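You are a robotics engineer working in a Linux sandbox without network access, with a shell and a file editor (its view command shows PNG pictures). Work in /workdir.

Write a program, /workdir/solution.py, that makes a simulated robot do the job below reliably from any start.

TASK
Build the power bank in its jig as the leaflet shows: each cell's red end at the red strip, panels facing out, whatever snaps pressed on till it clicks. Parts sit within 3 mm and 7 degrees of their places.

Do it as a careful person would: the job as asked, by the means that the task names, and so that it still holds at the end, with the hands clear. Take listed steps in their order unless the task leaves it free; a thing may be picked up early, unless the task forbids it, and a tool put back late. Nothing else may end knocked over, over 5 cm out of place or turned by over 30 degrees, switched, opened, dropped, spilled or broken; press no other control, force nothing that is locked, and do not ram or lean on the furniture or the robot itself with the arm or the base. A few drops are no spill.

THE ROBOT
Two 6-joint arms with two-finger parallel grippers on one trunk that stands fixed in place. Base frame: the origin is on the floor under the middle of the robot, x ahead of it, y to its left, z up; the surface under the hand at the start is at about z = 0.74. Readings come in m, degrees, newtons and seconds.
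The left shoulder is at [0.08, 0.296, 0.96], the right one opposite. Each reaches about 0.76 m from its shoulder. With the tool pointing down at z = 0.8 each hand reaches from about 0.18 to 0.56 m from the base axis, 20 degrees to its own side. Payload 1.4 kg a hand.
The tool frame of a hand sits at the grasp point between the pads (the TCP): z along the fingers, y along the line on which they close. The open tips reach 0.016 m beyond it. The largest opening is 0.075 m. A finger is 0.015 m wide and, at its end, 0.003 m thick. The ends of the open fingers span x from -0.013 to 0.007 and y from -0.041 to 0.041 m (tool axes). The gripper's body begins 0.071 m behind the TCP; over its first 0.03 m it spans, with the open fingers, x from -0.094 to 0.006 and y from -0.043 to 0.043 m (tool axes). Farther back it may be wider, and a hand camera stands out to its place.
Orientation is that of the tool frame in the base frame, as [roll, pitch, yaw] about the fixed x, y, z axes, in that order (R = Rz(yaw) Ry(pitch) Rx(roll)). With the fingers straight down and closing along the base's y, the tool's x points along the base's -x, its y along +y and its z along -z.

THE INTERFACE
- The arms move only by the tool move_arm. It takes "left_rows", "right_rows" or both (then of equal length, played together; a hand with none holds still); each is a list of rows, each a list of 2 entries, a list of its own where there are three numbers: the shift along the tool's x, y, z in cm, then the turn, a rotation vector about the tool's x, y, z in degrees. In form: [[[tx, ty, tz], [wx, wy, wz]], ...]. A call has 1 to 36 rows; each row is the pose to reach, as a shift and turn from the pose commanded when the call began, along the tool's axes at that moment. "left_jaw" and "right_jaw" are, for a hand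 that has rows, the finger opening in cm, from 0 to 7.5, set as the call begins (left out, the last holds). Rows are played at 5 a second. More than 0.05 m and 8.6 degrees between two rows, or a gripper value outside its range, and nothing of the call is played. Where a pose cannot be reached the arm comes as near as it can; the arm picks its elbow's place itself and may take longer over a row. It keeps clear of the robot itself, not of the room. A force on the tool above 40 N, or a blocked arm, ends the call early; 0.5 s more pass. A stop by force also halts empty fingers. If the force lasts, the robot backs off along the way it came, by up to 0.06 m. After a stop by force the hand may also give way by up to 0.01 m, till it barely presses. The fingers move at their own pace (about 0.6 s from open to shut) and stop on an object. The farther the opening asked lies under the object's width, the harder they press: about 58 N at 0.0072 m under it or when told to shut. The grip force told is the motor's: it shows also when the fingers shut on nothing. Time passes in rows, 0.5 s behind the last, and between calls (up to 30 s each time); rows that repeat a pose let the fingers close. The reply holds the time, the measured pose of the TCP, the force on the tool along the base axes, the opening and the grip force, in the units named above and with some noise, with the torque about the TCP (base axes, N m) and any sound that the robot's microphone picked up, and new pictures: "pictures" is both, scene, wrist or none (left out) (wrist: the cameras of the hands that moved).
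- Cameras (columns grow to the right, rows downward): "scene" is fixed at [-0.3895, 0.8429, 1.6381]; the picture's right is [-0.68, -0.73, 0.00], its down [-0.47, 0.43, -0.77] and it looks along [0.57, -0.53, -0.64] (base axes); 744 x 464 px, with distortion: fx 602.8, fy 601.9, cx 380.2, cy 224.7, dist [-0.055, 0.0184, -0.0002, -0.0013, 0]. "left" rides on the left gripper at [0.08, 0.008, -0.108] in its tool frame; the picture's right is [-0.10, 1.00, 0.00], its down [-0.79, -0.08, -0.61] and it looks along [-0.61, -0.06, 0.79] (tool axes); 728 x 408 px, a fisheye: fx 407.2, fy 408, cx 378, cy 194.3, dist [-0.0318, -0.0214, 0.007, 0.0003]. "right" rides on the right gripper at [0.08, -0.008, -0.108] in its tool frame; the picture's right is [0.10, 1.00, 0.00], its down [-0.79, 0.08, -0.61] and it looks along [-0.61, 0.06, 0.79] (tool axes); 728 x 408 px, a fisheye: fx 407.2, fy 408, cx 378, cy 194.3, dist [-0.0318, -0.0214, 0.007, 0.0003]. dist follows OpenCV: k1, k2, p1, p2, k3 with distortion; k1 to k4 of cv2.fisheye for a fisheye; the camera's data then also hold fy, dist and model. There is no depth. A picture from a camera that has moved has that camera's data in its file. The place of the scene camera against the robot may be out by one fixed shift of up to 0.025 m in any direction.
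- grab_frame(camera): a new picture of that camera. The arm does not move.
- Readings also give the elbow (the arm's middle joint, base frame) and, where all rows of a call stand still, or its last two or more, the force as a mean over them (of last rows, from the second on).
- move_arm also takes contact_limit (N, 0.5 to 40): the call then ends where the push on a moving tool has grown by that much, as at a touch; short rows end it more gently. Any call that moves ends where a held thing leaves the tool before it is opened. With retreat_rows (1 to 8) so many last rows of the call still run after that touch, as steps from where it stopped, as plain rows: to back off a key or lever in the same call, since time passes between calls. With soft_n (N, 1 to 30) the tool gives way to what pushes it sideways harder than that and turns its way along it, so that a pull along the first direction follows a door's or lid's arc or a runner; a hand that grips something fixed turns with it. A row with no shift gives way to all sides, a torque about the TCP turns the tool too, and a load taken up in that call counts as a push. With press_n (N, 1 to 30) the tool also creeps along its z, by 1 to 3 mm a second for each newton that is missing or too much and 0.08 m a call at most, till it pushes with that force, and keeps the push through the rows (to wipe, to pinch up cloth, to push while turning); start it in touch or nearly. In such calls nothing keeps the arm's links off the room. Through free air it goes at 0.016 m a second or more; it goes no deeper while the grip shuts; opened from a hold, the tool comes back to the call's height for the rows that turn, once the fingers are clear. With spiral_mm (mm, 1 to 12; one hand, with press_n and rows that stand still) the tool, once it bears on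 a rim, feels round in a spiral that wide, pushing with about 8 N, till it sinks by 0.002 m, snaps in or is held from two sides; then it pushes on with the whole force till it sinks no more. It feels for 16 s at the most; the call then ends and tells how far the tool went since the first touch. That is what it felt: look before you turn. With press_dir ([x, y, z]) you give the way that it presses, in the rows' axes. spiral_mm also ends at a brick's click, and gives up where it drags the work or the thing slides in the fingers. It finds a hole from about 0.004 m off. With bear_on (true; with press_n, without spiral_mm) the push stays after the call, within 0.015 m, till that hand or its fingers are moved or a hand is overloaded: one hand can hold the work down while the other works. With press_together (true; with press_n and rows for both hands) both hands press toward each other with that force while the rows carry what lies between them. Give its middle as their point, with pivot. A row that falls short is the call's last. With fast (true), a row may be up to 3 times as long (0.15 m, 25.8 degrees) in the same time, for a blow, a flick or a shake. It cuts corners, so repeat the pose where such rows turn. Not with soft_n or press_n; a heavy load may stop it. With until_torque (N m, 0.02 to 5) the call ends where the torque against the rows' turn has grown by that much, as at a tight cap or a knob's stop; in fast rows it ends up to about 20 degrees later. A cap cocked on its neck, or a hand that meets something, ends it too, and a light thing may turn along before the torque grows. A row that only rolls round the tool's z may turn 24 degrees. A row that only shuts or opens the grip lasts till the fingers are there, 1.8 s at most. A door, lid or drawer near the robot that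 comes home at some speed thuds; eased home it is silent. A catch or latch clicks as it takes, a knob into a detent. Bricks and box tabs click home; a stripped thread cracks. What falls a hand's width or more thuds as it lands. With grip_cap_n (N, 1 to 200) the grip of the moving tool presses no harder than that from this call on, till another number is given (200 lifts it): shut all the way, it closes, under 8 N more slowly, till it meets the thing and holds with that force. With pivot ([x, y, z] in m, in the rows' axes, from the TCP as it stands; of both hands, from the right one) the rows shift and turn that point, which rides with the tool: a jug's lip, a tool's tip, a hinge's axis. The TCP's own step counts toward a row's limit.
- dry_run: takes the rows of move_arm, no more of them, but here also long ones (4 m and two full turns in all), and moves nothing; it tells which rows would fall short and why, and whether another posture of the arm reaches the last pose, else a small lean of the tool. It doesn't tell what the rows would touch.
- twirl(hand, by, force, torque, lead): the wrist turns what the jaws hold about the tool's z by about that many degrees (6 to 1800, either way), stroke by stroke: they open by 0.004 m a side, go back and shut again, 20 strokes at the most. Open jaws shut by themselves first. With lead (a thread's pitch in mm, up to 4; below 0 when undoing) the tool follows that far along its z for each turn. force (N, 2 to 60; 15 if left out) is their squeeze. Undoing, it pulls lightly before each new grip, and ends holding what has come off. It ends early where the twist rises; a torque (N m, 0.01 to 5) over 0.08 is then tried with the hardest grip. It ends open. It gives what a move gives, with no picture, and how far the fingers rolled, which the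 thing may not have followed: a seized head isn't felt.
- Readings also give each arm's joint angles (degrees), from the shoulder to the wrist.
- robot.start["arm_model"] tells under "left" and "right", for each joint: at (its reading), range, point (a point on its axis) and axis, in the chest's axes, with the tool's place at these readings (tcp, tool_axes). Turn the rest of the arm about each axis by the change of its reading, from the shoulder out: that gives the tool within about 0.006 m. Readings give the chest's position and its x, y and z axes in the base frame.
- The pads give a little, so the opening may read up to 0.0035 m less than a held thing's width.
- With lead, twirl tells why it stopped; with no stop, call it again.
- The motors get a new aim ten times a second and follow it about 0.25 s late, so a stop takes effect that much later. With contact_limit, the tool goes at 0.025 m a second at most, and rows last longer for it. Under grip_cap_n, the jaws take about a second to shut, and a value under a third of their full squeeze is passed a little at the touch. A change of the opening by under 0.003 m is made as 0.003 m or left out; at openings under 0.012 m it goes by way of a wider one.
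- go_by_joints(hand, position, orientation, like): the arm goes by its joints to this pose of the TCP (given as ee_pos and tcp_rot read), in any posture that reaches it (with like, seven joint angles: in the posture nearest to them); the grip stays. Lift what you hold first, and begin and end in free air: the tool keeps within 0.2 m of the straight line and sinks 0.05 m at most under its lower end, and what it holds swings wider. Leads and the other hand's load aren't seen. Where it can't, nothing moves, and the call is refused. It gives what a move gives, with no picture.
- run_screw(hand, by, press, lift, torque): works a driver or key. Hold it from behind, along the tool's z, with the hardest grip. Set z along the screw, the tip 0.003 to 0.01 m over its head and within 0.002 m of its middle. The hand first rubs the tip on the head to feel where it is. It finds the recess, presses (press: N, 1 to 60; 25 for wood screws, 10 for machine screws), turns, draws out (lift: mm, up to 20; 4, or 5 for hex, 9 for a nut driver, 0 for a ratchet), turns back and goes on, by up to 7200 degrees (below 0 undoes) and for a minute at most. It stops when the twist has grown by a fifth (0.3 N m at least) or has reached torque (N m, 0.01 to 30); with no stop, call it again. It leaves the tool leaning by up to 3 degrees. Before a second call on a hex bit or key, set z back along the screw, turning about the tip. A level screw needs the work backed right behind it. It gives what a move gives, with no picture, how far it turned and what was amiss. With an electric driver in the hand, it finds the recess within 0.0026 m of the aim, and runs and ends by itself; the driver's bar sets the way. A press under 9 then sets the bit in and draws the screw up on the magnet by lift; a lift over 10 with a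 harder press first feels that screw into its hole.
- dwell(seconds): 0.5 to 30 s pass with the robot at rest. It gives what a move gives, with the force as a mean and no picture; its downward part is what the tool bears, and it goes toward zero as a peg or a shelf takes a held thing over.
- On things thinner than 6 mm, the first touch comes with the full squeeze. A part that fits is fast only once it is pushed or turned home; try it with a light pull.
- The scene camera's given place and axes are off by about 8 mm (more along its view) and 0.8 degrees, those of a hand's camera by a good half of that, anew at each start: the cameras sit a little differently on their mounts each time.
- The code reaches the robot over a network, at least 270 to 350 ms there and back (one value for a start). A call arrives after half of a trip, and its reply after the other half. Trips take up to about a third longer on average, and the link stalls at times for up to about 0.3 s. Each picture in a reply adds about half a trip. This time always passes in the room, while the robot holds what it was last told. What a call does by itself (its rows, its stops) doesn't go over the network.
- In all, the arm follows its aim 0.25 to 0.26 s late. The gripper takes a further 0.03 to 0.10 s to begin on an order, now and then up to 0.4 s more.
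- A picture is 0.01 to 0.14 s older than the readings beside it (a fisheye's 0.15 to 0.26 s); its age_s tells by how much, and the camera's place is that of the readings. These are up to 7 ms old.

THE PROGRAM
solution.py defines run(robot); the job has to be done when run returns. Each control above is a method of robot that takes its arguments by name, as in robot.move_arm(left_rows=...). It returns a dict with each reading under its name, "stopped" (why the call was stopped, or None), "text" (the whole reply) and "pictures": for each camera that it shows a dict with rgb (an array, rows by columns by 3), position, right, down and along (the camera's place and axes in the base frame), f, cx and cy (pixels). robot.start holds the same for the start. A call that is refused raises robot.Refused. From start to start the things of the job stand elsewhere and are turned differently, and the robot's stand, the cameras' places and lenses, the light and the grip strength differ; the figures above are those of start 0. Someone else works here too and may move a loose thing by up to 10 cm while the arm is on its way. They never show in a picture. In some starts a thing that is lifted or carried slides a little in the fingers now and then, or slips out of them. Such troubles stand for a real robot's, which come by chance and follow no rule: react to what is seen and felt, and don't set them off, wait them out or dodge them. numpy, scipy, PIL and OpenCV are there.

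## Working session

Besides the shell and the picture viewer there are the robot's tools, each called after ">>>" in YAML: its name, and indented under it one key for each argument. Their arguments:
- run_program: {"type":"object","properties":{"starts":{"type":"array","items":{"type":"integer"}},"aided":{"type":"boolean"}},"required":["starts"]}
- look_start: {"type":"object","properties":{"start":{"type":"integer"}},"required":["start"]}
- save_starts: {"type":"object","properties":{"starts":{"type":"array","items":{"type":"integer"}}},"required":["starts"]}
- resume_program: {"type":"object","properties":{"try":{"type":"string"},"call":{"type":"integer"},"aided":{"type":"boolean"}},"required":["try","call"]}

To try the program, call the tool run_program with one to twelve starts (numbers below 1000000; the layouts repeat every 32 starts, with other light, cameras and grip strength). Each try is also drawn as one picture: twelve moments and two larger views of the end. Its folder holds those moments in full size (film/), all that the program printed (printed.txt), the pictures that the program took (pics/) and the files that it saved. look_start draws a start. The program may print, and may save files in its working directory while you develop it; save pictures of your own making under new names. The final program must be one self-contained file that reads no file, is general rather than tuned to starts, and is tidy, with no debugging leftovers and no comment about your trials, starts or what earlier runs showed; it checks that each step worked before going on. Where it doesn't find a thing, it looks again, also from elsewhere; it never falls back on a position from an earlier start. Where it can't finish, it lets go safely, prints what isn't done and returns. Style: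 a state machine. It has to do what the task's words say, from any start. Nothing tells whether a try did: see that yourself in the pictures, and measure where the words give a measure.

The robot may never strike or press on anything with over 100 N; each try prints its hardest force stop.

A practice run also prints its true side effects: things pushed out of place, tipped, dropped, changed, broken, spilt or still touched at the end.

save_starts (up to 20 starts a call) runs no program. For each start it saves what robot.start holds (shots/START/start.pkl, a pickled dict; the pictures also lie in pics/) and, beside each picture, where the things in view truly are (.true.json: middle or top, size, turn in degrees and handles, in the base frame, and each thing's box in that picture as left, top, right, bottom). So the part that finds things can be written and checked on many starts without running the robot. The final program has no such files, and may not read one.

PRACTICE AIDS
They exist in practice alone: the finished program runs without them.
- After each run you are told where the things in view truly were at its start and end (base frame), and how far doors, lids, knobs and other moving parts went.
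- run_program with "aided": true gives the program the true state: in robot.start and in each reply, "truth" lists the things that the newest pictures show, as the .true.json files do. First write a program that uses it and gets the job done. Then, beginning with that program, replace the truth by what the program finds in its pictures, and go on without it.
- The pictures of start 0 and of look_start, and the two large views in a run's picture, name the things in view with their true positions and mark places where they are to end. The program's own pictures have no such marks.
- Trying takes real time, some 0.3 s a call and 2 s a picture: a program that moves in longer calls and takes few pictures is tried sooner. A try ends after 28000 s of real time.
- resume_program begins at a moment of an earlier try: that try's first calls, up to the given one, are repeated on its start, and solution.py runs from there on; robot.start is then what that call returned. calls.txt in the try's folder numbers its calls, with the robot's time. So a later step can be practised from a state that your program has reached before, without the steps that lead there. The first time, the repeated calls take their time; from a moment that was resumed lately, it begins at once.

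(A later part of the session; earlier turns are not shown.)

```bash
cd /workdir && cat src/g_parts.py src/h_find.py
```

```text
# ---------------------------------------------------------------- the parts, their seats and the ways to hold them

PAD_OUTLINE = np.array([(6.8, 16), (-5, 16), (-17, 2), (-26, -11)]) * MM
PAD = 11 * MM * Z
PAD_POINTS = np.array([(x, 0, z) for x in (-5, 0, 5) for z in (2, 9, 15)]) * MM
HALF_TURN = turn(Z, np.pi)
EITHER_WAY = (np.eye(4), HALF_TURN)


class Grasps:
    """Poses of the tool in a part's frame, each with the width that it grips and a cost."""

    def __init__(self):
        self.poses, self.widths, self.costs = np.zeros((0, 4, 4)), np.zeros(0), np.zeros(0)

    def add(self, T, width, cost):
        self.poses, self.widths = np.vstack([self.poses, [T]]), np.r_[self.widths, width * MM]
        self.costs = np.r_[self.costs, cost]

    def from_above(self, across, width, spots, down=-Z):
        """Grasps that close along `across`, at several leans. A spot (x, y, z, cost) is where the fingertips reach."""
        for y in (across, -across):
            for pitch in range(-35, 36, 7):
                R = np.column_stack([np.cross(y, down), y, down]) @ rot(-Y * pitch * DEG)
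                corners = PAD_OUTLINE[:, :1] * R[:, 0] + PAD_OUTLINE[:, 1:] * R[:, 2]
                pad = R @ PAD
                pad += down * ((corners @ down).max() - pad @ down)
                for *spot, cost in spots:
                    self.add(pose(R, np.array(spot) * MM - pad), width, cost + (pitch / 30) ** 2)
        return self

    def all_round(self, width, depths):
        """Grasps that close along y and come from any side. A depth (mm, cost) is how far the tips pass the middle."""
        for side in np.eye(4), HALF_TURN:
            for angle in np.arange(0, 360, 7.5) * DEG:
                for depth, cost in depths:
                    self.add(turn(Y, angle) @ side @ shift(-MM, 0, depth * MM - TIP), width, cost + np.sin(2 * angle) ** 2 / 2)
        return self


@dataclass
class Guides:
    """How a part goes into its seat; heights are over the seat, all in millimetres."""

    entry: float                # where it meets the highest rim
    ledge: float                # the lowest rim on which it may hang
    home: float                 # where it is let go, or comes to rest before it snaps
    play: tuple                 # along x and y
    snap: str = ""              # "held" or "tapped": whether it is pressed on before or after it is let go

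    def __post_init__(self):
        self.entry, self.ledge, self.home = self.entry * MM, self.ledge * MM, self.home * MM
        self.play = np.array(self.play) * MM


@dataclass(eq=False)
class Kind:
    """What the parts of one kind have in common."""

    name: str
    shape: Shape
    hues: list                  # the colours to look for
    grasps: Grasps
    seats: list                 # in the housing (mm)
    guides: Guides
    rests: tuple = (np.eye(4),)  # the turns in which it may lie; the first is upright
    twins: tuple = (np.eye(4),)  # the turns that leave it as it was
    flips: tuple = ()           # the turns that leave its outline as it was, but not its marks
    axle: np.ndarray = None     # about which it is round
    roll: int = 25              # how far the hand may lean sideways when it takes the part
    play: float = 14 * MM       # how much wider than the part the fingers best open
    levels: float = 10 * DEG    # up to which tilt it is taken to lie flat
    stands: bool = True         # whether it can be put down upright on the table

    def __post_init__(self):
        self.seats = [shift(*np.array(seat) * MM) for seat in self.seats]
        self.size = self.shape.bounds[1] - self.shape.bounds[0]
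        self.area = 0.25 * self.size.min() * self.size.max()

    def half_height(self, T):
        return -(self.shape.points @ T[2, :3]).min()

    def stances(self, T):
        """The poses that look like T and suit the grasps: a round part may be spun about its axle."""
        if self.axle is None:
            return [T]
        spins = T @ np.array([turn(self.axle, angle) for angle in np.arange(0, 360, 3) * DEG])
        if abs(T[2, :3] @ self.axle) > 0.9:
            return spins[:60:6]
        return [spins[(spins[:, 2, :3] @ np.roll(self.axle, 1)).argmax()]]


def quarter_turns(axis, quarters=(1, 2, 3)):
    return [np.eye(4)] + [turn(axis, q * np.pi / 2) for q in quarters]


def strip_kind(name, colour, hue, side):
    grasps = Grasps().from_above(Y, 3.3, [(x, 0, 0.6, (x / 45) ** 2) for x in np.arange(-55, 56, 11)])
    return Kind(name, strip_shape(colour), [hue], grasps, [(BAY, 34.8 * side, 17.6)], Guides(11, 8.5, 3.5, (0.7, 0.55)),
                quarter_turns(X, [1]), EITHER_WAY, roll=40, stands=False)


def panel_kind(name, shape, hue, end):
    grasps = Grasps().from_above(X, 3.6, [(0, y, 1.5, (y / 15) ** 2) for y in np.arange(-14, 15, 7)])
    return Kind(name, shape, [hue], grasps, [(103.4 * end, 0, 21.1)], Guides(10.8, 10.5, 2, (0.8, 0.7)),
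                quarter_turns(Y, [1, 3]), flips=[HALF_TURN], roll=40, stands=False)


def cell_kind():
    grasps = Grasps().from_above(X, 18, [(0, y, -4, (y / 20) ** 2) for y in np.arange(-18, 19, 6)])
    grasps.from_above(Y, 65, [(0, 0, -4, 1.5)])
    return Kind("cell", cell_shape(), ["green"], grasps, [(x, 0, 18) for x in BAYS], Guides(17.3, 11, 4.5, (2, 0.9), "tapped"),
                flips=[HALF_TURN], axle=Y, levels=0)


def board_kind():
    grasps = Grasps().from_above(Y, 33.4, [(x, 0, -1.6, ((x - 9) / 6) ** 2) for x in (7, 9, 11)])
    grasps.from_above(Y, 48, [(x, 0, -6, 1.5 + (x / 10) ** 2) for x in (-6, 0, 6)])
    return Kind("circuit board", board_shape(), ["green"], grasps, [(80, 0, 18)], Guides(4.3, 4.3, 0, (0.8, 0.8)),
                quarter_turns(Y, [2]), flips=[HALF_TURN], play=9 * MM)


def display_kind():
    grasps = Grasps().all_round(27, [(3.5, 0), (1, 0.4)])
    grasps.from_above(X, 14, [(0, y, -3, 0.3 + (y / 8) ** 2) for y in (-5, 0, 5)])
    return Kind("display", display_shape(), ["blue", "pale"], grasps, [(71, 0, 24.3)], Guides(0, 0, 0, (1.5, 1.5), "held"),
                quarter_turns(Y, [1, 3, 2]), EITHER_WAY, quarter_turns(Y, [1, 3, 2])[1:])


def bar_kind():
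    spots = [(x, 0, z, (x / 40) ** 2 + cost) for x in np.arange(-60, 61, 10) for z, cost in ((-2.8, 0), (-1.7, 0.3))]
    return Kind("bar", bar_shape(), ["yellow"], Grasps().from_above(Y, 12, spots), [(BAY, 16 * s, 30.2) for s in BOTH],
                Guides(3.8, 3.8, 1.5, (0.75, 0.75), "held"), twins=EITHER_WAY, roll=40)


def lid_kind():
    grasps = Grasps().from_above(Y, 14.5, [(x, 0, 6.3, (x / 22) ** 2) for x in np.arange(-30, 31, 10)])
    return Kind("lid", lid_shape(), ["blue"], grasps, [(0, 0, LID_SEAT)], Guides(13.5, 4.5, 1.5, (1.3, 1.3), "held"),
                flips=[HALF_TURN], roll=55)


def button_kind():
    grasps = Grasps().all_round(14.7, [(2.5, 0), (0.5, 0.4), (-1.5, 1)])
    return Kind("button", button_shape(), ["red"], grasps, [(-78.2, 0, 43.1)], Guides(5.4, 5.4, 1.5, (0.7, 0.7), "held"),
                quarter_turns(Y, [1]), [turn(Z, angle * DEG) for angle in range(0, 360, 20)], axle=Z)


def kinds_in_order():
    """The kinds of parts by name, in the order of the leaflet."""
    kinds = [strip_kind("red strip", RED, "red", 1), strip_kind("black strip", BLACK, "black", -1), cell_kind(), board_kind(),
             display_kind(), panel_kind("lamp panel", lamp_panel_shape(), "pale", -1),
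             panel_kind("port panel", port_panel_shape(), "orange", 1), bar_kind(), lid_kind(), button_kind()]
    return {kind.name: kind for kind in kinds}


class Body:
    """A thing in the room; a part also has its kind and, once built in, its seat."""

    def __init__(self, shape, T, kind=None, cov=None):
        self.shape, self.pose, self.kind, self.cov = shape, T, kind, cov
        self.seat, self.anchor, self.shunned = None, None, []

    def pin(self, arm, q):
        """Notes from where the pose was taken, so that it follows what is learnt about that arm."""
        self.anchor = arm, q, inv(arm.pose_at(q)) @ self.pose

    def constrain(self, rows, wanted, doubt):
        """Moves the pose in its likeliest way so that rows @ (small motion) comes to what is wanted."""
        gain = self.cov @ rows.T @ np.linalg.inv(rows @ self.cov @ rows.T + doubt ** 2 * np.eye(len(rows)))
        self.pose, self.cov = self.pose @ from_twist(gain @ wanted), self.cov - gain @ rows @ self.cov

    @property
    def place(self):
        return self.pose[:3, 3]

    def distance(self, points):
        return self.shape.distance(apply(inv(self.pose), points))


# ---------------------------------------------------------------- finding things by their colour

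HUES = ["other", "green", "blue", "red", "yellow", "orange", "pale", "black"]
HUE_OF = {GREEN: "green", DARK_GREEN: "green", BLUE: "blue", GLOW: "blue", DIGIT: "blue", RED: "red",
          YELLOW: "yellow", ORANGE: "orange", WHITE: "pale", GREY: "pale", FLOOR: "pale", METAL: "pale",
          LAMP_RIM: "pale", BLACK: "black", SCREEN: "black"}
WORK_AREA = np.array([(0.13, -0.68), (1.2, 0.76)])


def chroma(rgb):
    logs = np.log(rgb.astype(np.float32) + 4)
    return np.stack([logs[..., 0] - logs[..., 1], logs[..., 1] - logs[..., 2], logs.mean(-1)], -1)


def wood_colour(views):
    """The table's colour as this camera shows it: the white balance for all its pictures."""
    values = np.vstack([chroma(view.rgb[::4, ::4])[view.hidden[::4, ::4] == 0] for view in views])
    return np.median(values[(abs(values[:, 0] - 0.33) < 0.22) & (abs(values[:, 1] - 0.52) < 0.28)], 0)


def hue_map(view):
    if view.hues is None:
        u, v, light = np.moveaxis(chroma(cv2.GaussianBlur(view.rgb, (0, 0), 0.7)) - view.arm.wood, -1, 0)
        tests = [(u < -0.55) & (v > -0.17), (u < -0.35) & (v < -0.6) & (light > -1.3), u > 0.62, (v > 0.55) & (u < 0.08),
                 (v > 0.35) & (u > 0.22), (u < -0.09) & (v < -0.16) & (light > -0.9), (light < -0.9) & (u < 0.08) & (v < 0.05)]
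        view.hues = np.select(tests, range(1, len(HUES))).astype(np.uint8)
    return view.hues


def hues_of(colours):
    hues = np.zeros(len(colours), np.uint8)
    for colour, hue in HUE_OF.items():
        hues[(colours == colour).all(1)] = HUES.index(hue)
    return hues


def hues_at(view, pixels):
    u, v = np.round(pixels[..., 0]).astype(int), np.round(pixels[..., 1]).astype(int)
    return hue_map(view)[v.clip(0, view.height - 1), u.clip(0, view.width - 1)]


def on_level(view, pixels, height):
    camera = view.camera
    rays = view.rays(pixels.astype(float)) @ camera[:3, :3].T
    return camera[:3, 3] + rays * ((height - camera[2, 3]) / np.minimum(rays[:, 2], -0.05))[:, None]


def hull_mask(view, shape, T, margin):
    """The pixels within a margin of the outline of a shape at the pose T in the camera."""
    mask = np.zeros_like(view.hidden)
    seen = apply(T, shape.points)
    pixels = view.project(seen[seen[:, 2] > 0.02])
    if len(pixels):
        cv2.fillConvexPoly(mask, cv2.convexHull(np.round(pixels).astype(np.int32)), 1)
        mask = cv2.dilate(mask, np.ones((2 * int(margin * view.focal[0] / norm(T[:3, 3]) + 3) + 1,) * 2, np.uint8))
    return mask > 0


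def stains(view, hue, taken, height, least, most=1.0):
    """Table points of each patch of that hue that is not taken and whose area lies between the limits."""
    mask = (hue_map(view) == HUES.index(hue)) & (view.hidden == 0) & ~taken
    _, labels, stats, _ = cv2.connectedComponentsWithStats(cv2.dilate(mask.astype(np.uint8), np.ones((5, 5), np.uint8)))
    for label in np.flatnonzero(stats[1:, cv2.CC_STAT_AREA] > 70) + 1:
        points = on_level(view, np.argwhere(mask & (labels == label))[:, ::-1], height)
        middle = np.median(points, 0)
        range_ = norm(middle - view.camera[:3, 3])
        inside = (middle[:2] > WORK_AREA[0]).all() and (middle[:2] < WORK_AREA[1]).all()
        if inside and range_ < 0.7 and least < len(points) * (range_ / view.focal[0]) ** 2 < most:
            yield points


def stencil(shape, rest):
    """Points on the top of a resting shape with their hues, and points round it."""
    corners = apply(rest, shape.points)
    low, high = corners.min(0), corners.max(0)
    draws = np.random.default_rng(0).uniform(low, high, (300, 3))
    eye, turned = 10 * Z, inv(rest)
    rays = unit(draws * [1, 1, 0] - eye)
    depth, colour, _ = shape.cast(apply(turned, eye), rays @ rest[:3, :3])
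    hues = hues_of(colour)
    chosen = np.flatnonzero(np.isfinite(depth) & (hues > 0))[:60]
    tops = eye + rays[chosen] * (depth[chosen, None] + min(3 * MM, (high - low).min() / 2))
    around = unit(np.random.default_rng(1).normal(size=(30, 2)))
    around = around / np.abs(around).max(1, keepdims=True) * (high[:2] + 7 * MM)
    return tops, hues[chosen], np.c_[around, np.zeros(30)]


def best_placing(view, shape, hue, rest, height, points, taken):
    """The place and turn in which a resting shape best covers a patch of colour."""
    tops, hues, around = stencil(shape, rest)
    probes = np.vstack([tops, around])
    rng, to_camera = np.random.default_rng(0), inv(view.camera)
    main = np.linalg.eigh(np.cov(points[:, :2].T))[1][:, 1]
    yaws = np.r_[rng.uniform(0, 2 * np.pi, 600), np.arctan2(main[1], main[0]) + rng.integers(0, 4, 300) * np.pi / 2]
    anchors = tops[rng.integers(0, len(tops), len(yaws))]
    turned = (anchors[:, 0] + 1j * anchors[:, 1]) * np.exp(1j * yaws)
    trials = np.c_[points[rng.integers(0, len(points), len(yaws)), :2] - np.c_[turned.real, turned.imag], yaws]
    for step in (6, 4, 2.5, 1.5, 1):
        flat = (probes[:, 0] + 1j * probes[:, 1]) * np.exp(1j * trials[:, 2:]) + trials[:, :1] + 1j * trials[:, 1:2]
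        pixels = view.project(apply(to_camera, np.stack(np.broadcast_arrays(flat.real, flat.imag, probes[:, 2] + height), -1)))
        found, shown = hues_at(view, pixels), view.shows(pixels)
        u, v = np.round(pixels).astype(int).transpose(2, 0, 1)
        shown &= ~taken[v.clip(0, view.height - 1), u.clip(0, view.width - 1)]
        n = len(tops)
        votes = (np.where(found[:, :n] == hues, 1, -0.5) * shown[:, :n]).mean(1)
        votes -= 0.5 * ((found[:, n:] == HUES.index(hue)) & shown[:, n:]).mean(1)
        best = trials[np.argsort(-votes)[:30]]
        sizes = step * MM * np.array([1, 1, 1 / np.abs(tops[:, :2]).max()])
        trials = np.vstack([best, np.repeat(best, 10, 0) + rng.normal(size=(300, 3)) * sizes])
    return pose(rot(Z * best[0, 2]), (*best[0, :2], height)) @ rest


def painted(view, shape, T, pixels):
    """The hue that a shape at the pose T in the camera gives each pixel, and its distance there.
    Steep pale faces take on the table's colour, so they count for nothing."""
    depth, colour, normal = shape.cast(inv(T)[:3, 3], view.rays(pixels) @ T[:3, :3])
    hues = hues_of(colour)
    hues[(hues == HUES.index("pale")) & (normal @ (view.up @ T[:3, :3]) < 0.5)] = 0
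    return hues, depth


def pixels_over(view, shape, T, margin=0):
    corners = view.project(apply(T, shape.points))
    return np.random.default_rng(0).uniform(corners.min(0) - margin, corners.max(0) + margin, (2000, 2))


def likeness(view, shape, T, others=()):
    """How well the picture's colours agree with a shape at the pose T in the camera, and how much of it shows."""
    pixels = pixels_over(view, shape, T, 6)
    hues, depth = painted(view, shape, T, pixels)
    behind = render(others, view.rays(pixels), Z)[0]
    shown = (hues > 0) & view.shows(pixels) & (behind > depth - MM)
    if shown.sum() < 5:
        return 0.0, 0.0
    found = hues_at(view, pixels)
    beside = found[np.isinf(depth) & np.isinf(behind) & view.shows(pixels)]
    clutter = np.isin(beside, [np.bincount(hues[shown]).argmax(), HUES.index("pale")]).sum() / (len(beside) + 20)
    return (found[shown] == hues[shown]).mean() * min(1, 1.25 - clutter) ** 2, shown.sum() / (hues > 0).sum()


def contest(view, shape, T, rival):
    """From 1 to -1: how far the marks on a shape speak for its pose T in the camera rather than the rival pose."""
    pixels = pixels_over(view, shape, T)
    hues = np.array([painted(view, shape, at, pixels)[0] for at in (T, rival)])
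    marks = (hues > 0) & (hues != HUES.index("pale")) & (hues[0] != hues[1]) & view.shows(pixels)
    votes = (np.where(hues == hues_at(view, pixels), 1, -1) * marks).sum(1)
    return (votes[0] - votes[1]) / (marks.sum() + 100 * len(pixels) / np.ptp(pixels, axis=0).prod())
```

```bash
cd /workdir && cat src/i_scene.py src/j_plan.py
```

```text
CELL_TRAY_HOLDS = [("red strip", 0, 0, 17), ("black strip", 0, -46, 17)]
PART_TRAY_HOLDS = [("bar", 5, 75, 18.3), ("bar", 5, 123, 18.3), ("port panel", -65, 0, 20.3), ("circuit board", 0, 0, 20.7),
                   ("lamp panel", -115, 0, 20.3)]
FAIR, GOOD = 0.38, 0.45     # matches that do for a part where it is expected, and for a new find


class Scene:
    """What is known to be on the table."""

    def __init__(self, arms):
        self.survey = Survey(arms)
        self.housing, self.jig, self.leaflet = None, Body(jig_shape(), None), None
        self.trays, self.holders, self.parts = [], [], []
        self.tray_kinds = [(cell_tray_shape(), CELL_TRAY_HOLDS), (part_tray_shape(), PART_TRAY_HOLDS)]

    def bodies(self, but=None):
        fixed = [self.housing, self.jig] if self.housing else []
        return [body for body in fixed + self.trays + self.parts if body is not but]

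    def around(self, view, body):
        """The other bodies that may cover or back this one in a picture, with their poses in the camera."""
        reach, to_camera = norm(body.shape.bounds[1] - body.shape.bounds[0]) / 2 + 0.04, inv(view.camera)
        return [(other.shape, to_camera @ other.pose) for other in self.bodies(body)
                if other.pose is not None and other.distance(body.place) < reach]

    def taken(self, view, also=()):
        """The pixels that known parts and the housing account for."""
        mask = np.zeros(view.hidden.shape, bool)
        for body in [self.housing, *self.parts, *also]:
            if body.seat is None:
                mask |= hull_mask(view, body.shape, inv(view.camera) @ body.pose, 2.5 * MM)
        return mask

    def floor(self, point):
        """The height of the table or tray at that point."""
        under = np.r_[point[:2], TABLE_Z + 4 * MM]
        return TABLE_Z + 8 * MM * any(tray.distance(under) < 0 for tray in self.trays)

    def loose(self, kind):
        return [part for part in self.parts if part.kind is kind and part.seat is None]

    def missing(self, kind):
        return len(kind.seats) - sum(part.kind is kind for part in self.parts)

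    def holder(self, part):
        """The pose of the tray's holder in which a part stands, if any."""
        for kind, tray, at in self.holders:
            offset = apply(inv(tray.pose @ at), part.place)
            if kind is part.kind and norm(offset[:2]) < 14 * MM and part.pose[2, 2] > 0.93:
                return tray.pose @ at

    def sight(self, view, fixture, least=0.27):
        """Finds a fixed thing in a picture and learns from it; gives its pose if it shows well."""
        prior, cov = self.survey.prior(view, fixture)
        if prior[2, 3] < 0.05 or norm(prior[:3, 3]) > 0.58:
            return None
        fit = fit_shape(view, fixture.shape, prior, cov, view.up, self.around(view, fixture))
        if fit.count < 80 or fit.score < max(least, 0.27 + 22 / fit.count) or fit.cost > 40:
            return None
        self.survey.learn(view, fixture, fit)
        self.refresh()
        return view.camera @ fit.T

    def sight_fixtures(self, view):
        for fixture in self.survey.fixtures:
            if fixture.distance(view.arm.pose_at(view.q)[:3, 3]) < 0.15:
                self.sight(view, fixture, 0.4)

    def build_in(self, part, seat):
        part.seat = seat
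        if part.kind.name == "lid":
            self.housing.shape = closed_shape()
            self.parts = [other for other in self.parts if other.seat is None]
        self.refresh()

    def refresh(self):
        """Keeps all things where the survey now puts them."""
        self.jig.pose = self.housing.pose
        for part in self.parts:
            if part.seat is not None:
                part.pose = self.housing.pose @ part.seat
            elif part.anchor:
                arm, q, held = part.anchor
                part.pose = arm.pose_at(q) @ held
        for arm in self.survey.arms:
            if arm.holding:
                arm.holding.pose = arm.held

    def adopt(self, fixture, views, fits):
        """Takes a fixed thing into the survey, from fits (merit, view, fit) and then from the other pictures."""
        fits = sorted(fits, key=lambda entry: -entry[0])
        fixture.pose, used = fits[0][1].camera @ fits[0][2].T, []
        self.survey.add(fixture)
        for merit, view, fit in fits:
            if merit > 0.7 * fits[0][0] and view not in used and self.survey.surprise(view, fixture, fit) < 30:
                self.survey.learn(view, fixture, fit)
                self.refresh()
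                used.append(view)
        for _ in range(2):
            for view in sorted(views, key=lambda view: off_centre(view, fixture.place)):
                if view not in used and self.sight(view, fixture, 0.47) is not None:
                    used.append(view)

    def find_housing(self, views):
        shape, fits = housing_shape(), []
        for view in views:
            nothing = np.zeros(view.hidden.shape, bool)
            for points in stains(view, "pale", nothing, TABLE_Z + 15 * MM, 0.003, 0.04):
                placing = inv(view.camera) @ best_placing(view, shape, "pale", np.eye(4), TABLE_Z, points, nothing)
                for prior in placing, placing @ HALF_TURN:
                    cov = spread([9, 6, 5], [3, 3, 4]) + along_ray(prior, 25)
                    fit = fit_shape(view, shape, prior, cov, view.up, [(self.jig.shape, prior)])
                    fits.append((fit.merit * min(1, fit.count / 400), view, fit))
        if any(merit > 0.45 for merit, _, _ in fits):
            self.housing = Body(shape, None)
            self.adopt(self.housing, views, fits)

    def find_leaflet(self, views):
        """The leaflet's stand is the large pale thing behind the housing; all behind its foot is kept clear of."""
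        frame, feet = self.housing.pose, []
        for view in views:
            pale = (hue_map(view) == HUES.index("pale")) & (view.hidden == 0) & ~self.taken(view)
            pale = cv2.morphologyEx(pale.astype(np.uint8), cv2.MORPH_OPEN, np.ones((3, 25), np.uint8))
            x, y, _ = apply(inv(frame), on_level(view, np.argwhere(pale)[:, ::-1], TABLE_Z)).T
            behind = np.sort(y[(abs(x) < 0.25) & (0.12 < y) & (y < 0.4)])
            if len(behind) > 500:
                feet.append(behind[100])
        if feet:
            lean = shift(y=np.median(feet) - 10 * MM) @ turn(X, -10 * DEG)
            self.leaflet = Body(Shape([(-330, 330, 0, 300, -10, 300, WHITE)], step=50), frame @ lean)

    def find_tray(self, views, shape, holders):
        """Looks for a tray under the parts that stand in its holders: (kind, x, y) in millimetres."""
        fits = []
        for kind, x, y in holders:
            for part in self.loose(kind):
                view = min(views, key=lambda view: off_centre(view, part.place))
                for twin in kind.twins:
                    level = pose(rot(Z * heading(part.pose @ twin)), (*part.place[:2], TABLE_Z))
                    tray = Body(shape, level @ shift(-x * MM, -y * MM))
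                    cov = carried(spread([3, 3, 5], 2), shift(x * MM, y * MM))
                    fit = fit_shape(view, shape, inv(view.camera) @ tray.pose, cov, view.up, self.around(view, tray), 1)
                    fits.append((fit.merit * min(1, fit.count / 200), view, fit))
        best = max(fits, key=lambda entry: entry[0], default=(0,))
        if best[0] > 0.3:
            self.trays.append(Body(shape, None))
            self.adopt(self.trays[-1], views, [best])
            return self.trays[-1]

    def examine(self, view, part, mm=1.0):
        """Fits a loose part to a picture. Gives how well it matched, and how much the picture has to say."""
        prior, others = inv(view.camera) @ part.pose, self.around(view, part)
        if prior[2, 3] < 0.05 or norm(prior[:3, 3]) > 0.65:
            return 0.0, 0.0
        shown = likeness(view, part.shape, prior, others)[1]
        if shown < 0.35:
            return 0.0, 0.0
        fit = fit_shape(view, part.shape, prior, part.cov + view.arm_doubt(prior, mm, 0.3 * mm), view.up, others)
        match = np.sqrt(max(fit.merit, 0) * likeness(view, part.shape, fit.T, others)[0])
        if match > FAIR:
            part.pose = view.camera @ fit.T
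            part.cov = 4 * fit.cov + spread(0.4, 0.6) + along_ray(fit.T, 15 * norm(fit.T[:3, 3]))
            part.pin(view.arm, view.q)
        return match, shown * min(1, 0.25 / norm(prior[:3, 3])) ** 2

    def reexamine(self, view, part):
        """Whether a picture shows the part about where it was, lying in any way; brings its pose up to date."""
        loosely = Body(part.shape, part.pose, part.kind, part.cov + spread(6, 8))
        match = self.examine(view, part, 2)[0]
        if match < 0.75 and not (self.holder(part) is not None and match > GOOD):
            self.parts.remove(part)
            taken = self.taken(view)
            rivals = [(loosely, self.examine(view, loosely)[0])]
            rivals += [self.candidate(view, part.kind, hue, points, taken) for hue, points in self.patches(view, part.kind, taken)
                       if np.abs(points - part.place).max(1).min() < 15 * MM]
            rival, rival_match = max(rivals, key=lambda entry: entry[1])
            if rival_match > max(match + 0.06, GOOD) and rival.distance(part.place) < 25 * MM:
                part.pose, part.cov, part.anchor, match = rival.pose, rival.cov, rival.anchor, rival_match
                self.ground(part)
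                self.examine(view, part)
            self.parts.append(part)
        if match > FAIR:
            self.orient([view], part)
            self.ground(part)
            self.parts = [other for other in self.parts if other is part or other.seat is not None or other.distance(part.place) > 0]
        return match > FAIR

    def ground(self, part):
        """Lays a part flat on its holder, the tray or the table, unless it clearly rests on something higher."""
        holder, up = self.holder(part), part.pose[2, :3]
        flat = max((rest[2, :3] for rest in part.kind.rests), key=lambda axis: axis @ up)
        lowest = apply(part.pose, part.shape.points[(part.shape.points @ up).argmin()])
        gap = lowest[2] - self.floor(lowest) if holder is None else part.place[2] - holder[2, 3]
        if holder is not None or gap < 3 * np.sqrt(up @ part.cov[:3, :3] @ up + (1.2 * MM) ** 2):
            if holder is not None or angle_between(flat, up) < part.kind.levels:
                part.constrain(np.c_[np.zeros((3, 3)), skew(up)], flat - up, 0.2 * DEG)
                gap = gap if holder is not None else part.place[2] - part.kind.half_height(part.pose) - self.floor(lowest)
            part.constrain(np.r_[part.pose[2, :3], np.zeros(3)][None], [-gap], 1.0 * MM)
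        if holder is not None and len(part.kind.twins) == 1 and part.pose[:3, 0] @ holder[:3, 0] < 0:
            part.pose, part.cov = part.pose @ HALF_TURN, carried(part.cov, HALF_TURN)
        part.pin(*part.anchor[:2])

    def patches(self, view, kind, taken):
        """The patches of colour that may belong to a part of that kind."""
        return [(hue, points) for hue in kind.hues
                for points in stains(view, hue, taken, TABLE_Z + 12 * MM, kind.area, 60 * kind.area)]

    def candidate(self, view, kind, hue, points, taken):
        """The pose of a part of that kind that best explains a patch of colour."""
        best, best_match = None, 0.0
        for rest in kind.rests:
            height = TABLE_Z + 6 * MM + kind.half_height(rest)
            part = Body(kind.shape, best_placing(view, kind.shape, hue, rest, height, points, taken), kind)
            part.cov = carried(spread(2, 5 if kind.axle is None else [12, 12, 4]), inv(rest)) + along_ray(inv(view.camera) @ part.pose, 9)
            match = self.examine(view, part)[0] * (1 if rest is kind.rests[0] else 0.9)
            if match > best_match:
                best, best_match = part, match
        return best, best_match

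    def orient(self, views, part):
        """Turns a part into another pose of the same outline, if the pictures show its marks that way."""
        seen = [(view, inv(view.camera) @ part.pose) for view in views]
        votes = [sum(contest(view, part.shape, T, T @ flip) for view, T in seen) for flip in part.kind.flips]
        if min(votes, default=0) < -0.25:
            flip = part.kind.flips[np.argmin(votes)]
            part.pose, part.cov = part.pose @ flip, carried(part.cov, inv(flip))
            part.pin(*part.anchor[:2])

    def confirm(self, views, part):
        """Fits a part to the pictures that should show it best; gives how well they bear it out."""
        nearest = sorted(views, key=lambda view: -off_centre(view, part.place))[-4:]
        looks = np.array([self.examine(view, part, 2.5) for view in nearest[-1:] + nearest])[1:]
        self.orient([view for view, (match, _) in zip(nearest, looks) if match > GOOD], part)
        return looks[:, 0] @ looks[:, 1] / (looks[:, 1].sum() + 0.02)

    def find(self, views, kind, guesses=()):
        """Adds the parts of a kind that are not known yet, as far as the pictures show them."""
        found = [Body(kind.shape, T, kind, spread(2, 1.5)) for T in guesses]
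        merits, tried = [self.confirm(views, part) for part in found], set()
        for view in views * 2:
            if sum(merit > 0.55 for merit in merits) >= self.missing(kind) + (not guesses):
                break
            taken = self.taken(view, [part for part, merit in zip(found, merits) if merit > GOOD])
            for hue, points in self.patches(view, kind, taken):
                mark = (view, tuple(points.mean(0).round(2)))
                if mark in tried or self.leaflet and self.leaflet.distance(np.median(points, 0)) < 0:
                    continue
                tried.add(mark)
                part, match = self.candidate(view, kind, hue, points, taken)
                if match > GOOD:
                    found.append(part)
                    merits.append(self.confirm(views, part))
        for merit, part in sorted(zip(merits, found), key=lambda entry: -entry[0]):
            apart = all(other.distance(part.place) > 0 for other in self.parts)
            if merit > GOOD and apart and self.missing(kind):
                self.parts.append(part)

    def take_stock(self, views, kinds):
        """Finds the parts that are still missing, and the trays that some of them come in."""
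        for name in "lid", "bar", "cell", "red strip", "black strip", "port panel":
            if self.missing(kinds[name]):
                self.find(views, kinds[name])
        for shape, holders in self.tray_kinds[:]:
            tray = self.find_tray(views, shape, [(kinds[name], x, y) for name, x, y, _ in holders])
            if tray:
                self.tray_kinds.remove((shape, holders))
                for name, *place in holders:
                    self.holders.append((kinds[name], tray, shift(*np.array(place) * MM)))
                    if self.missing(kinds[name]):
                        self.find(views, kinds[name], [tray.pose @ self.holders[-1][2]])
        for kind in kinds.values():
            if self.missing(kind):
                self.find(views, kind)
        for part in self.parts:
            if part.seat is None:
                self.ground(part)


def off_centre(view, point):
    """Smaller for the pictures that show a point nearer and more in their middle."""
    seen = apply(inv(view.camera), point)
    return norm(seen) * (1 + angle_between(seen, np.array([0, -0.15, 1]))) + (not view.shows(view.project(seen), 30))


# ---------------------------------------------------------------- choosing a hand and a grasp

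def hand_surface():
    """Points on the shut hand in the tool's axes, and the way each moves along y as the hand opens."""
    points, sides = [], []
    for z in np.array([16, 13, 10, 6, 2, -4, -11, -18, -25, -33, -43, -53, -66]) * MM:
        back = np.interp(-z, np.r_[-FINGER_BACK[:, 2], 0.07], np.r_[FINGER_BACK[:, 0], -0.06])
        thickness = np.interp(-z, np.r_[-TIP, -FINGER_OUTER[:, 2]], np.r_[2.6 * MM, FINGER_OUTER[:, 1]])
        for x in np.linspace(back, 6.8 * MM, 4):
            points += [(x, side * y, z) for side in BOTH for y in (0, thickness)]
            sides += [-1, -1, 1, 1]
    body = [(x, y, z) for x in np.linspace(-94, 6, 5) for y in np.linspace(-46, 46, 5) for z in (-71, -101)]
    camera = [(80 + x, y, -108 + z) for x in (-18, 18) for y in (-26, 0, 26) for z in (-25, 8)]
    return np.vstack([points, np.array(body + camera) * MM]), np.r_[sides, np.zeros(len(body + camera))]


HAND_POINTS, HAND_SIDES = hand_surface()
HAND_CORNERS = HAND_POINTS[ConvexHull(HAND_POINTS[:, ::2]).vertices]
PLATE = np.array([0.169, 0.856]) + np.outer(HAND_SIDES == 0, [0.014, 0.011])    # how far ahead or how high each point has to be
ROOMY = 8 * MM
LEAST_LEEWAY = 2.5 * DEG
DETOUR = 3.0


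def hand_points(T, opening):
    """The hand's surface for one pose or an array of them."""
    local = HAND_POINTS + np.multiply.outer(opening, np.outer(HAND_SIDES / 2, Y))
    return local @ np.swapaxes(T[..., :3, :3], -1, -2) + T[..., None, :3, 3]


def clearance(points, bodies):
    """For each set of points, how near it comes to the table or to any of the bodies, up to ROOMY."""
    gaps = np.minimum(points[..., 2].min(1) - TABLE_Z, ROOMY)
    first, last = points.min((0, 1), initial=np.inf), points.max((0, 1), initial=-np.inf)
    for body in bodies:
        corners = apply(body.pose, body.shape.corners)
        low, high = corners.min(0) - ROOMY, corners.max(0) + ROOMY
        if (last > low).all() and (first < high).all():
            sets, near = np.nonzero(((points > low) & (points < high)).all(2))
            np.minimum.at(gaps, sets, body.distance(points[sets, near]))
    return gaps


def off_plate(points):
    """The shift that takes the hand's points clear of the plate on which the arms stand."""
    depth = (PLATE - points[..., ::2]).clip(0)
    ahead = depth[..., 0] < depth[..., 1]
    return (depth[..., 0] * ahead).max(-1)[..., None] * X + (depth[..., 1] * ~ahead).max(-1)[..., None] * Z


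def reach_costs(arm, T):
    room, wrist = arm.leeway(T), T[..., :3, 3] - T[..., :3, :3] @ LINKS[5][1]
    free = np.hypot(wrist[..., 0] - arm.base[0, 3], abs(wrist[..., 1]) - abs(arm.base[1, 3])) > 0.155
    return np.where((room > LEAST_LEEWAY) & free, np.maximum(0, 1 - room / (14 * DEG)) ** 2, np.inf)


def crowding(arm, T, openings, bodies, least, costs=0.0):
    """The cost of each pose of the hand for its nearness to the joints' limits and to other things."""
    costs = costs + reach_costs(arm, T)
    usable = np.flatnonzero(np.isfinite(costs))
    points = hand_points(T[usable], openings[usable])
    gaps = np.where(off_plate(points).any(1), -np.inf, clearance(points, bodies))
    costs[usable] += np.where(gaps > least, (np.maximum(0, least + 4 * MM - gaps) / (3 * MM)) ** 2, np.inf)
    return costs


def rolled(T, angle):
    """Tool poses leant sideways about their pads."""
    pads, axes = T[:, :3, 3] + T[:, :3, :3] @ PAD, unit(np.cross(T[:, :3, 1], Z))
    R, leant = Rotation.from_rotvec(axes * angle).as_matrix(), T.copy()
    leant[:, :3, :3] = R @ T[:, :3, :3]
    leant[:, :3, 3] = pads - leant[:, :3, :3] @ PAD
    return leant


def pick_costs(arm, kind, T, bodies, wanted):
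    """For each wanted grasp of a part lying at T: the least cost, and the tool's pose and opening that give it."""
    grasps, part = kind.grasps, Body(kind.shape, T)
    costs, poses, openings = np.full(len(wanted), np.inf), grasps.poses.copy(), grasps.widths.copy()
    for roll in sorted(np.arange(-kind.roll, kind.roll + 1, 5), key=abs):
        for (play, price), stance in product(((kind.play, 0), (0.6 * kind.play, 0.4), (4 * MM, 1.5)), kind.stances(T)):
            straight, price = stance @ grasps.poses, price + (roll / 18) ** 2
            chosen = np.flatnonzero(wanted & (straight[:, 2, 2] < -0.55) & (costs > price))
            tool, opening = rolled(straight[chosen], roll * DEG), grasps.widths[chosen] + play
            cost = crowding(arm, tool, opening, [*bodies, part], 0.3 * MM, price)
            cost += reach_costs(arm, shift(z=25 * MM) @ tool)
            better = cost < costs[chosen]
            costs[chosen[better]], poses[chosen[better]] = cost[better], tool[better]
            openings[chosen[better]] = opening[better]
    return costs + grasps.costs, poses, openings


def put_costs(arm, grasps, widths, goal, bodies, drop):
    """For each grasp, the cost of bringing the part to the goal and letting it go a little above it."""
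    tool = shift(z=drop) @ goal @ grasps
    steep = np.where(tool[:, 2, 2] < -0.55, (1 + tool[:, 2, 2]) * 3, np.inf)
    return crowding(arm, tool, widths + 1 * MM, bodies, -0.6 * MM, steep) + reach_costs(arm, shift(z=25 * MM) @ tool)


def eased(T):
    """Tool poses, turned back about their pads where they lean a little more than the table allows."""
    pitch = np.arctan2(-T[..., 2, 0], -T[..., 2, 2]).ravel()
    back = np.clip(pitch - pitch.clip(-32 * DEG, 38 * DEG), -15 * DEG, 15 * DEG)
    turns = np.tile(np.eye(4), (len(back), 1, 1))
    turns[:, :3, :3] = Rotation.from_rotvec(np.outer(back, Y)).as_matrix()
    return T @ shift(*PAD) @ turns.reshape(T.shape) @ shift(*-PAD)


def table_costs(arm, T):
    """A rough cost of tool poses that take a part from the bare table."""
    lowest = (T[..., 2, :3] @ HAND_CORNERS.T).min(-1) + T[..., 2, 3]
    nearest = (T[..., 0, :3] @ HAND_CORNERS.T).min(-1) + T[..., 0, 3]
    usable = (lowest > TABLE_Z + 0.5 * MM) & (nearest > 0.21) & (T[..., 2, 2] < -0.55) & (abs(T[..., 2, 1]) < 0.1)
    return np.where(usable, reach_costs(arm, T), np.inf)


class Carry:
    """One pick and put: by which arm, with which grasp, and where the part is to go."""

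    def __init__(self, cost=np.inf, arm=None, index=0, pick=None, opening=0.0, goal=None, final=True):
        self.cost, self.arm, self.index, self.pick, self.opening = cost, arm, index, pick, opening
        self.goal, self.final = goal, final


def cheapest(carries):
    return min(carries, key=lambda carry: carry.cost, default=Carry())


class Planner:
    """Finds the easiest way to bring a part to its seat, by way of the table where one grasp won't do."""

    def __init__(self, scene, part, seat):
        self.scene, self.part, self.kind, self.arms = scene, part, part.kind, scene.survey.arms
        self.bodies = scene.bodies(part) + [scene.leaflet] * bool(scene.leaflet)
        self.goals = [scene.housing.pose @ seat @ twin for twin in self.kind.twins]
        self.seating = {arm: self.costs_to(arm, self.goals, self.kind.guides.home) for arm in self.arms}

    def costs_to(self, arm, goals, drop):
        grasps = self.kind.grasps
        return np.array([put_costs(arm, grasps.poses, grasps.widths, goal, self.bodies, drop) for goal in goals])

    def picks(self, arm, T, wanted):
        """As pick_costs, with a price on the grasps that are like one that has failed."""
        costs, poses, openings = pick_costs(arm, self.kind, T, self.bodies, wanted)
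        grasps = self.kind.grasps.poses
        for index in [index for other, index in self.part.shunned if other is arm]:
            costs += 2.5 * np.exp(-4 * ((grasps - grasps[index]) ** 2).sum((1, 2)))
        return costs, poses, openings

    def direct(self, T, arms):
        """The best carry from the pose T straight to the seat."""
        carries = []
        for arm in arms:
            picks, poses, openings = self.picks(arm, T, np.isfinite(self.seating[arm]).any(0))
            costs = self.seating[arm] + picks
            goal, index = np.unravel_index(costs.argmin(), costs.shape)
            carries.append(Carry(costs.min(), arm, index, poses[index], openings[index], self.goals[goal]))
        return cheapest(carries)

    def free_spots(self, count=8):
        """Places on the bare table, spread out and with as much room round them as there is."""
        spots = np.array([(x, y, TABLE_Z + 4 * MM) for x in np.arange(0.25, 0.56, 0.015) for y in np.arange(-0.5, 0.56, 0.015)])
        room = np.min([body.distance(spots) for body in self.bodies], 0) - norm(self.kind.shape.bounds[1, :2])
        merits, chosen = np.minimum(room, 0.05) - 0.03 * abs(spots[:, 1]) - 0.05 * abs(spots[:, 0] - 0.36), []
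        merits[room < 0] -= 0.02
        for _ in range(count):
            chosen.append(spots[merits.argmax()])
            merits[np.linalg.norm(spots - chosen[-1], axis=1) < 0.07] = -np.inf
        return chosen

    def stopovers(self, rests):
        """Poses in which the part could rest on the table."""
        kind, poses = self.kind, []
        for x, y, _ in self.free_spots():
            for rest, yaw in product(rests, np.arange(0, 360, 20) * DEG):
                T = pose(rot(Z * yaw), (x, y, TABLE_Z + kind.half_height(rest))) @ rest
                if min(body.distance(apply(T, kind.shape.points[::3])).min() for body in self.bodies) > 8 * MM:
                    poses.append(T)
        return np.array(poses)

    def detour(self, T, arms):
        """The best carry to a place on the table from which the seat can be reached."""
        grasps, stops = self.kind.grasps, self.stopovers(self.kind.rests if self.kind.stands else ())
        if not len(stops):
            return Carry()
        takes = stops[:, None] @ grasps.poses
        puts = eased(takes)
        take = {arm: table_costs(arm, takes) + grasps.costs for arm in self.arms}
        put = {arm: table_costs(arm, puts) for arm in self.arms}
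        onward = {arm: self.seating[arm].min(0) for arm in self.arms}
        for _ in range(2):
            worth = np.min([(take[arm] + onward[arm]).min(1) for arm in self.arms], 0)[:, None] + DETOUR
            onward = {arm: np.minimum(onward[arm], (put[arm] + worth).min(0)) for arm in self.arms}
        carries = []
        for arm in arms:
            picks, poses, openings = self.picks(arm, T, np.isfinite(put[arm] + worth).any(0))
            costs = put[arm] + worth + picks
            stop, index = np.unravel_index(np.argsort(costs, None)[:600], costs.shape)
            costs = crowding(arm, puts[stop, index], grasps.widths[index] + 8 * MM, self.bodies, 0, costs[stop, index])
            stop, index = stop[costs.argmin()], index[costs.argmin()]
            goal = puts[stop, index] @ inv(grasps.poses[index])
            goal[2, 3] = TABLE_Z + self.kind.half_height(goal)
            carries.append(Carry(costs.min(), arm, index, poses[index], openings[index], goal, False))
        return cheapest(carries)

    def aside(self, arm):
        """A place on the table for the part as it is held, if there is one."""
        stops = self.stopovers([pose(arm.held[:3, :3])])
        if len(stops):
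            costs = crowding(arm, stops @ arm.grasp, np.full(len(stops), arm.opening + 8 * MM), self.bodies, -4 * MM)
            if np.isfinite(costs.min()):
                return stops[costs.argmin()]

    def plan(self, T, arms):
        carry = self.direct(T, arms)
        return carry if carry.cost < DETOUR + 1 else cheapest([carry, self.detour(T, arms)])


def vantage(scene, arms, point, distance=0.11):
    """An arm and a pose of its tool from which its camera looks at a point."""
    turns = list(product(range(-90, 91, 15), range(-20, 51, 10)))
    poses = np.array([pose(pointing(*angles), point) @ shift(0.3 * distance, 0, -distance) for angles in turns])
    costs = np.array([(yaw / 90) ** 2 + ((pitch - 10) / 25) ** 2 for yaw, pitch in turns])
    bodies = [scene.leaflet] * bool(scene.leaflet)
    costs = np.array([crowding(arm, poses, np.full(len(poses), WIDE), bodies, 4 * MM, costs) +
                      3 * max(0, -arm.side * point[1]) for arm in arms])
    arm, index = np.unravel_index(costs.argmin(), costs.shape)
    return (arms[arm], poses[index]) if np.isfinite(costs.min()) else (None, None)


def fingertips_on(arm, point):
    """A pose, near the present one, in which the shut fingertips touch a point; and the place of the touch on the tool."""
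    poses = np.array([pose(pointing(yaw, pitch)) for yaw in range(-120, 121, 10) for pitch in range(0, 41, 5)])
    tips = np.array([HAND_POINTS[(HAND_POINTS @ T[2, :3]).argmin()] * [1, 0, 1] if T[2, 2] > -0.999 else TIP * Z for T in poses])
    poses[:, :3, 3] = point - np.einsum("nij,nj->ni", poses[:, :3, :3], tips)
    change = ((poses - arm.pose)[:, :3, :3] ** 2).sum((1, 2))
    best = (reach_costs(arm, poses) + 5 * (1 + poses[:, 2, 2]) + 0.3 * change).argmin()
    return poses[best], tips[best]
```

```bash
cd /workdir && cat src/k_rig.py
```

```text
# ---------------------------------------------------------------- moving the arms

PRESSES = (20, 27, 33)      # newtons, one after the other till the click


class Halted(Exception):
    """A move ended early."""


def between(A, B, count):
    """Poses along the straight way from A to B, ending with B."""
    turning = rotvec(A[:3, :3].T @ B[:3, :3])
    return [pose(A[:3, :3] @ rot(turning * s), A[:3, 3] + s * (B[:3, 3] - A[:3, 3])) for s in np.arange(1, count + 1) / count]


def strides(A, B, step):
    """How many rows the way from A to B takes."""
    twist = to_twist(inv(A) @ B)
    return int(max(norm(twist[:3]) / step, norm(twist[3:]) / (7 * DEG))) + 1


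class Rig:
    """The robot's controls, in terms of paths of joint angles."""

    def __init__(self, robot):
        self.robot, self.arms, self.clicks = robot, [Arm(hand, robot.start) for hand in SIDE], 0

    def call(self, control, **arguments):
        try:
            reply = getattr(self.robot, control)(**arguments)
        except self.robot.Refused as reason:
            raise Halted(reason) from None
        for arm in self.arms:
            arm.read(reply)
        self.clicks += any(word in str(reply.get("heard")) for word in ("click", "snap"))
        return reply

    def jump(self, arm, q):
        """Goes by the joints; afterwards the commanded pose is known exactly."""
        T = arm.base @ chain(q)[0]
        angles = Rotation.from_matrix(T[:3, :3]).as_euler("xyz", degrees=True)
        self.call("go_by_joints", hand=arm.hand, position=T[:3, 3].tolist(), orientation=angles.tolist(),
                  like=(np.insert(q, 2, 0) / DEG).tolist())
        arm.aim, arm.adrift = q, False

    def play(self, arm, path, jaw=None, look=False):
        """Moves through the joint angles of a path; with look, gives the hand's picture at its end."""
        steps = [arm.aim]
        for q in np.clip(path, JOINT_LOW, JOINT_HIGH):
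            count = max(strides(chain(steps[-1])[0], chain(q)[0], 0.04), int(np.abs(q - steps[-1]).max() / (10 * DEG)) + 1)
            steps += list(np.linspace(steps[-1], q, count + 1)[1:])
        options = {} if jaw is None else {arm.hand + "_jaw": 100 * min(max(jaw, 0.0), WIDE)}
        for first in range(1, len(steps), 36):
            origin, part = inv(chain(arm.aim)[0]), steps[first:first + 36]
            twists = [to_twist(origin @ chain(q)[0]) for q in part]
            options[arm.hand + "_rows"] = [[(t[:3] * 100).tolist(), (t[3:] / DEG).tolist()] for t in twists]
            reply = self.call("move_arm", pictures="wrist" if look and first + 36 >= len(steps) else "none", **options)
            options, arm.aim = {}, part[-1]
            if reply["stopped"] or any("out of reach" in key for key in reply):
                arm.aim, arm.adrift = arm.q, True
                raise Halted(reply["stopped"] or "a pose is out of reach")
        return View(arm, reply["pictures"][arm.hand]).mask_fingers() if look else None

    def look(self, arm):
        return self.play(arm, [arm.aim], look=True)

    def grip(self, arm, jaw):
        self.play(arm, [arm.aim], jaw)

    def relax(self, arm):
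        """Takes all strain out of the arm, so that it stays where it is when it lets go."""
        self.play(arm, [arm.q])

    def line(self, arm, T, step=0.02):
        """The path straight from the commanded pose to T."""
        start = arm.pose_at(arm.aim)
        return [arm.joints_for(A) for A in between(start, T, strides(start, T, step))]

    def raised(self, arm, q, floor):
        """Joint angles at which the hand and what it holds are clear of the floor and of the robot."""
        T = arm.pose_at(q)
        points = hand_points(T, max(arm.opening, arm.jaw))
        lowest = points[:, 2].min()
        if arm.holding:
            lowest = min(lowest, apply(T @ inv(arm.grasp), arm.holding.shape.corners)[:, 2].min())
        lift = max(floor - lowest, 0) * Z
        lift += off_plate(points + lift)
        return arm.joints_for(shift(*lift) @ T).clip(JOINT_LOW, JOINT_HIGH) if lift.any() else q

    def route(self, arm, T, floor):
        """The path that rises clear of the floor, crosses over by the joints and comes down to T."""
        end = arm.joints_for(T)
        up, over = self.raised(arm, arm.aim, floor), self.raised(arm, end, floor)
        across = np.linspace(up, over, strides(chain(up)[0], chain(over)[0], 0.03) + 1)[1:]
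        down = between(arm.pose_at(over), T, strides(arm.pose_at(over), T, 0.015))
        return (self.line(arm, arm.pose_at(up)) + [self.raised(arm, q, floor) for q in across] +
                [arm.joints_for(A) for A in down])

    def settle(self, arm, T, point, across, upright, tries, step=3 * MM):
        """Goes straight to T, then makes up for friction till a point of the tool is within the given distances."""
        path = self.line(arm, shift(*arm.bias) @ T, step)
        for _ in range(tries):
            self.play(arm, path)
            miss = apply(T, point) - apply(arm.pose, point)
            arm.bias = (arm.bias + 0.8 * miss).clip(-8 * MM, 8 * MM)
            if (np.abs(miss) < [across, across, upright]).all():
                break
            path = [arm.joints_for(shift(*arm.bias) @ T)]
        return miss

    def hop(self, arm, T, top, bottom):
        """Lifts the command to a height over T, moves it across, and lowers it gently to another height."""
        start, T = arm.pose_at(arm.aim), shift(*arm.bias[:2]) @ T
        lift = T[2, 3] + top - start[2, 3]
        poses = [shift(z=lift * s) @ start for s in (0.6, 1, 1)] if lift > 5 * MM else []
        poses += [shift(z=z) @ T for z in np.linspace(top, bottom, int((top - bottom) / (3 * MM)) + 2)]
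        self.play(arm, [arm.joints_for(A) for A in poses])

    def press(self, arm, point):
        """Presses down with a point of the tool, harder each time; gives whether something clicked."""
        rest, point, clicks = arm.q, apply(arm.pose, point), self.clicks
        for force in PRESSES:
            strain = arm.torques(rest, -force * Z, point) / STIFFNESS
            try:
                self.play(arm, [rest + s * strain for s in (0.25, 0.45, 0.6, 0.75, 0.88, 1, 1, 1, 0.7, 0.4, 0.2, 0.1)])
            except Halted:
                break
            if self.clicks > clicks:
                break
        return self.clicks > clicks


class Hunch:
    """Where a seat may truly lie against where it was seen (x, y, z, turn), from the heights at which the part has landed."""

    def __init__(self, kind, ray, blur):
        self.kind, self.rng = kind, np.random.default_rng(0)
        draws = self.rng.normal(size=(5000, 5)) * self.rng.choice([1, 2.2], (5000, 1), p=[0.75, 0.25])
        self.offsets = draws[:, :4] * [blur, blur, 0.7 * MM, 1.2 * blur / kind.size.max()] + draws[:, 4:] * np.r_[ray * 1.3 * MM, 0]
        self.weights = np.full(len(draws), 1 / len(draws))

    def fits(self, landings, softness=0.1 * MM):
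        """For each landing and each offset, the chance that the part goes in."""
        miss = np.abs(landings[..., None, :] - self.offsets)
        room = self.kind.guides.play - miss[..., :2] - miss[..., 3:] * self.kind.size[1::-1] / 2
        return (0.5 + 0.5 * np.tanh(room / (2 * softness))).prod(-1)

    def best(self):
        trials = np.vstack([self.rng.choice(self.offsets, 80, p=self.weights), self.weights @ self.offsets])
        return trials[(self.fits(trials, 0.3 * MM) @ self.weights).argmax()]

    def weigh(self, likelihood):
        self.weights = self.weights * likelihood / (self.weights @ likelihood)

    def landed(self, landing):
        """Learns from a landing; gives the chance that the part is in its guides."""
        guides, fits, height = self.kind.guides, self.fits(landing), landing[2] - self.offsets[:, 2]
        inside = np.exp(-0.5 * (np.maximum(height - max(guides.home, guides.ledge - 4 * MM), 0) / (0.6 * MM)) ** 2)
        hung = np.exp(-0.5 * ((height - height.clip(guides.ledge, guides.entry)) / (0.6 * MM)) ** 2)
        hit, miss = (fits + 0.01) * inside, (1.05 - fits) * hung + 0.002
        chance = self.weights @ hit / (self.weights @ (hit + miss))
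        self.weigh(hit + miss)
        return chance

    def refused(self, landing):
        """Learns that the part did not snap where it had landed."""
        self.weigh(1.1 - self.fits(landing))
```

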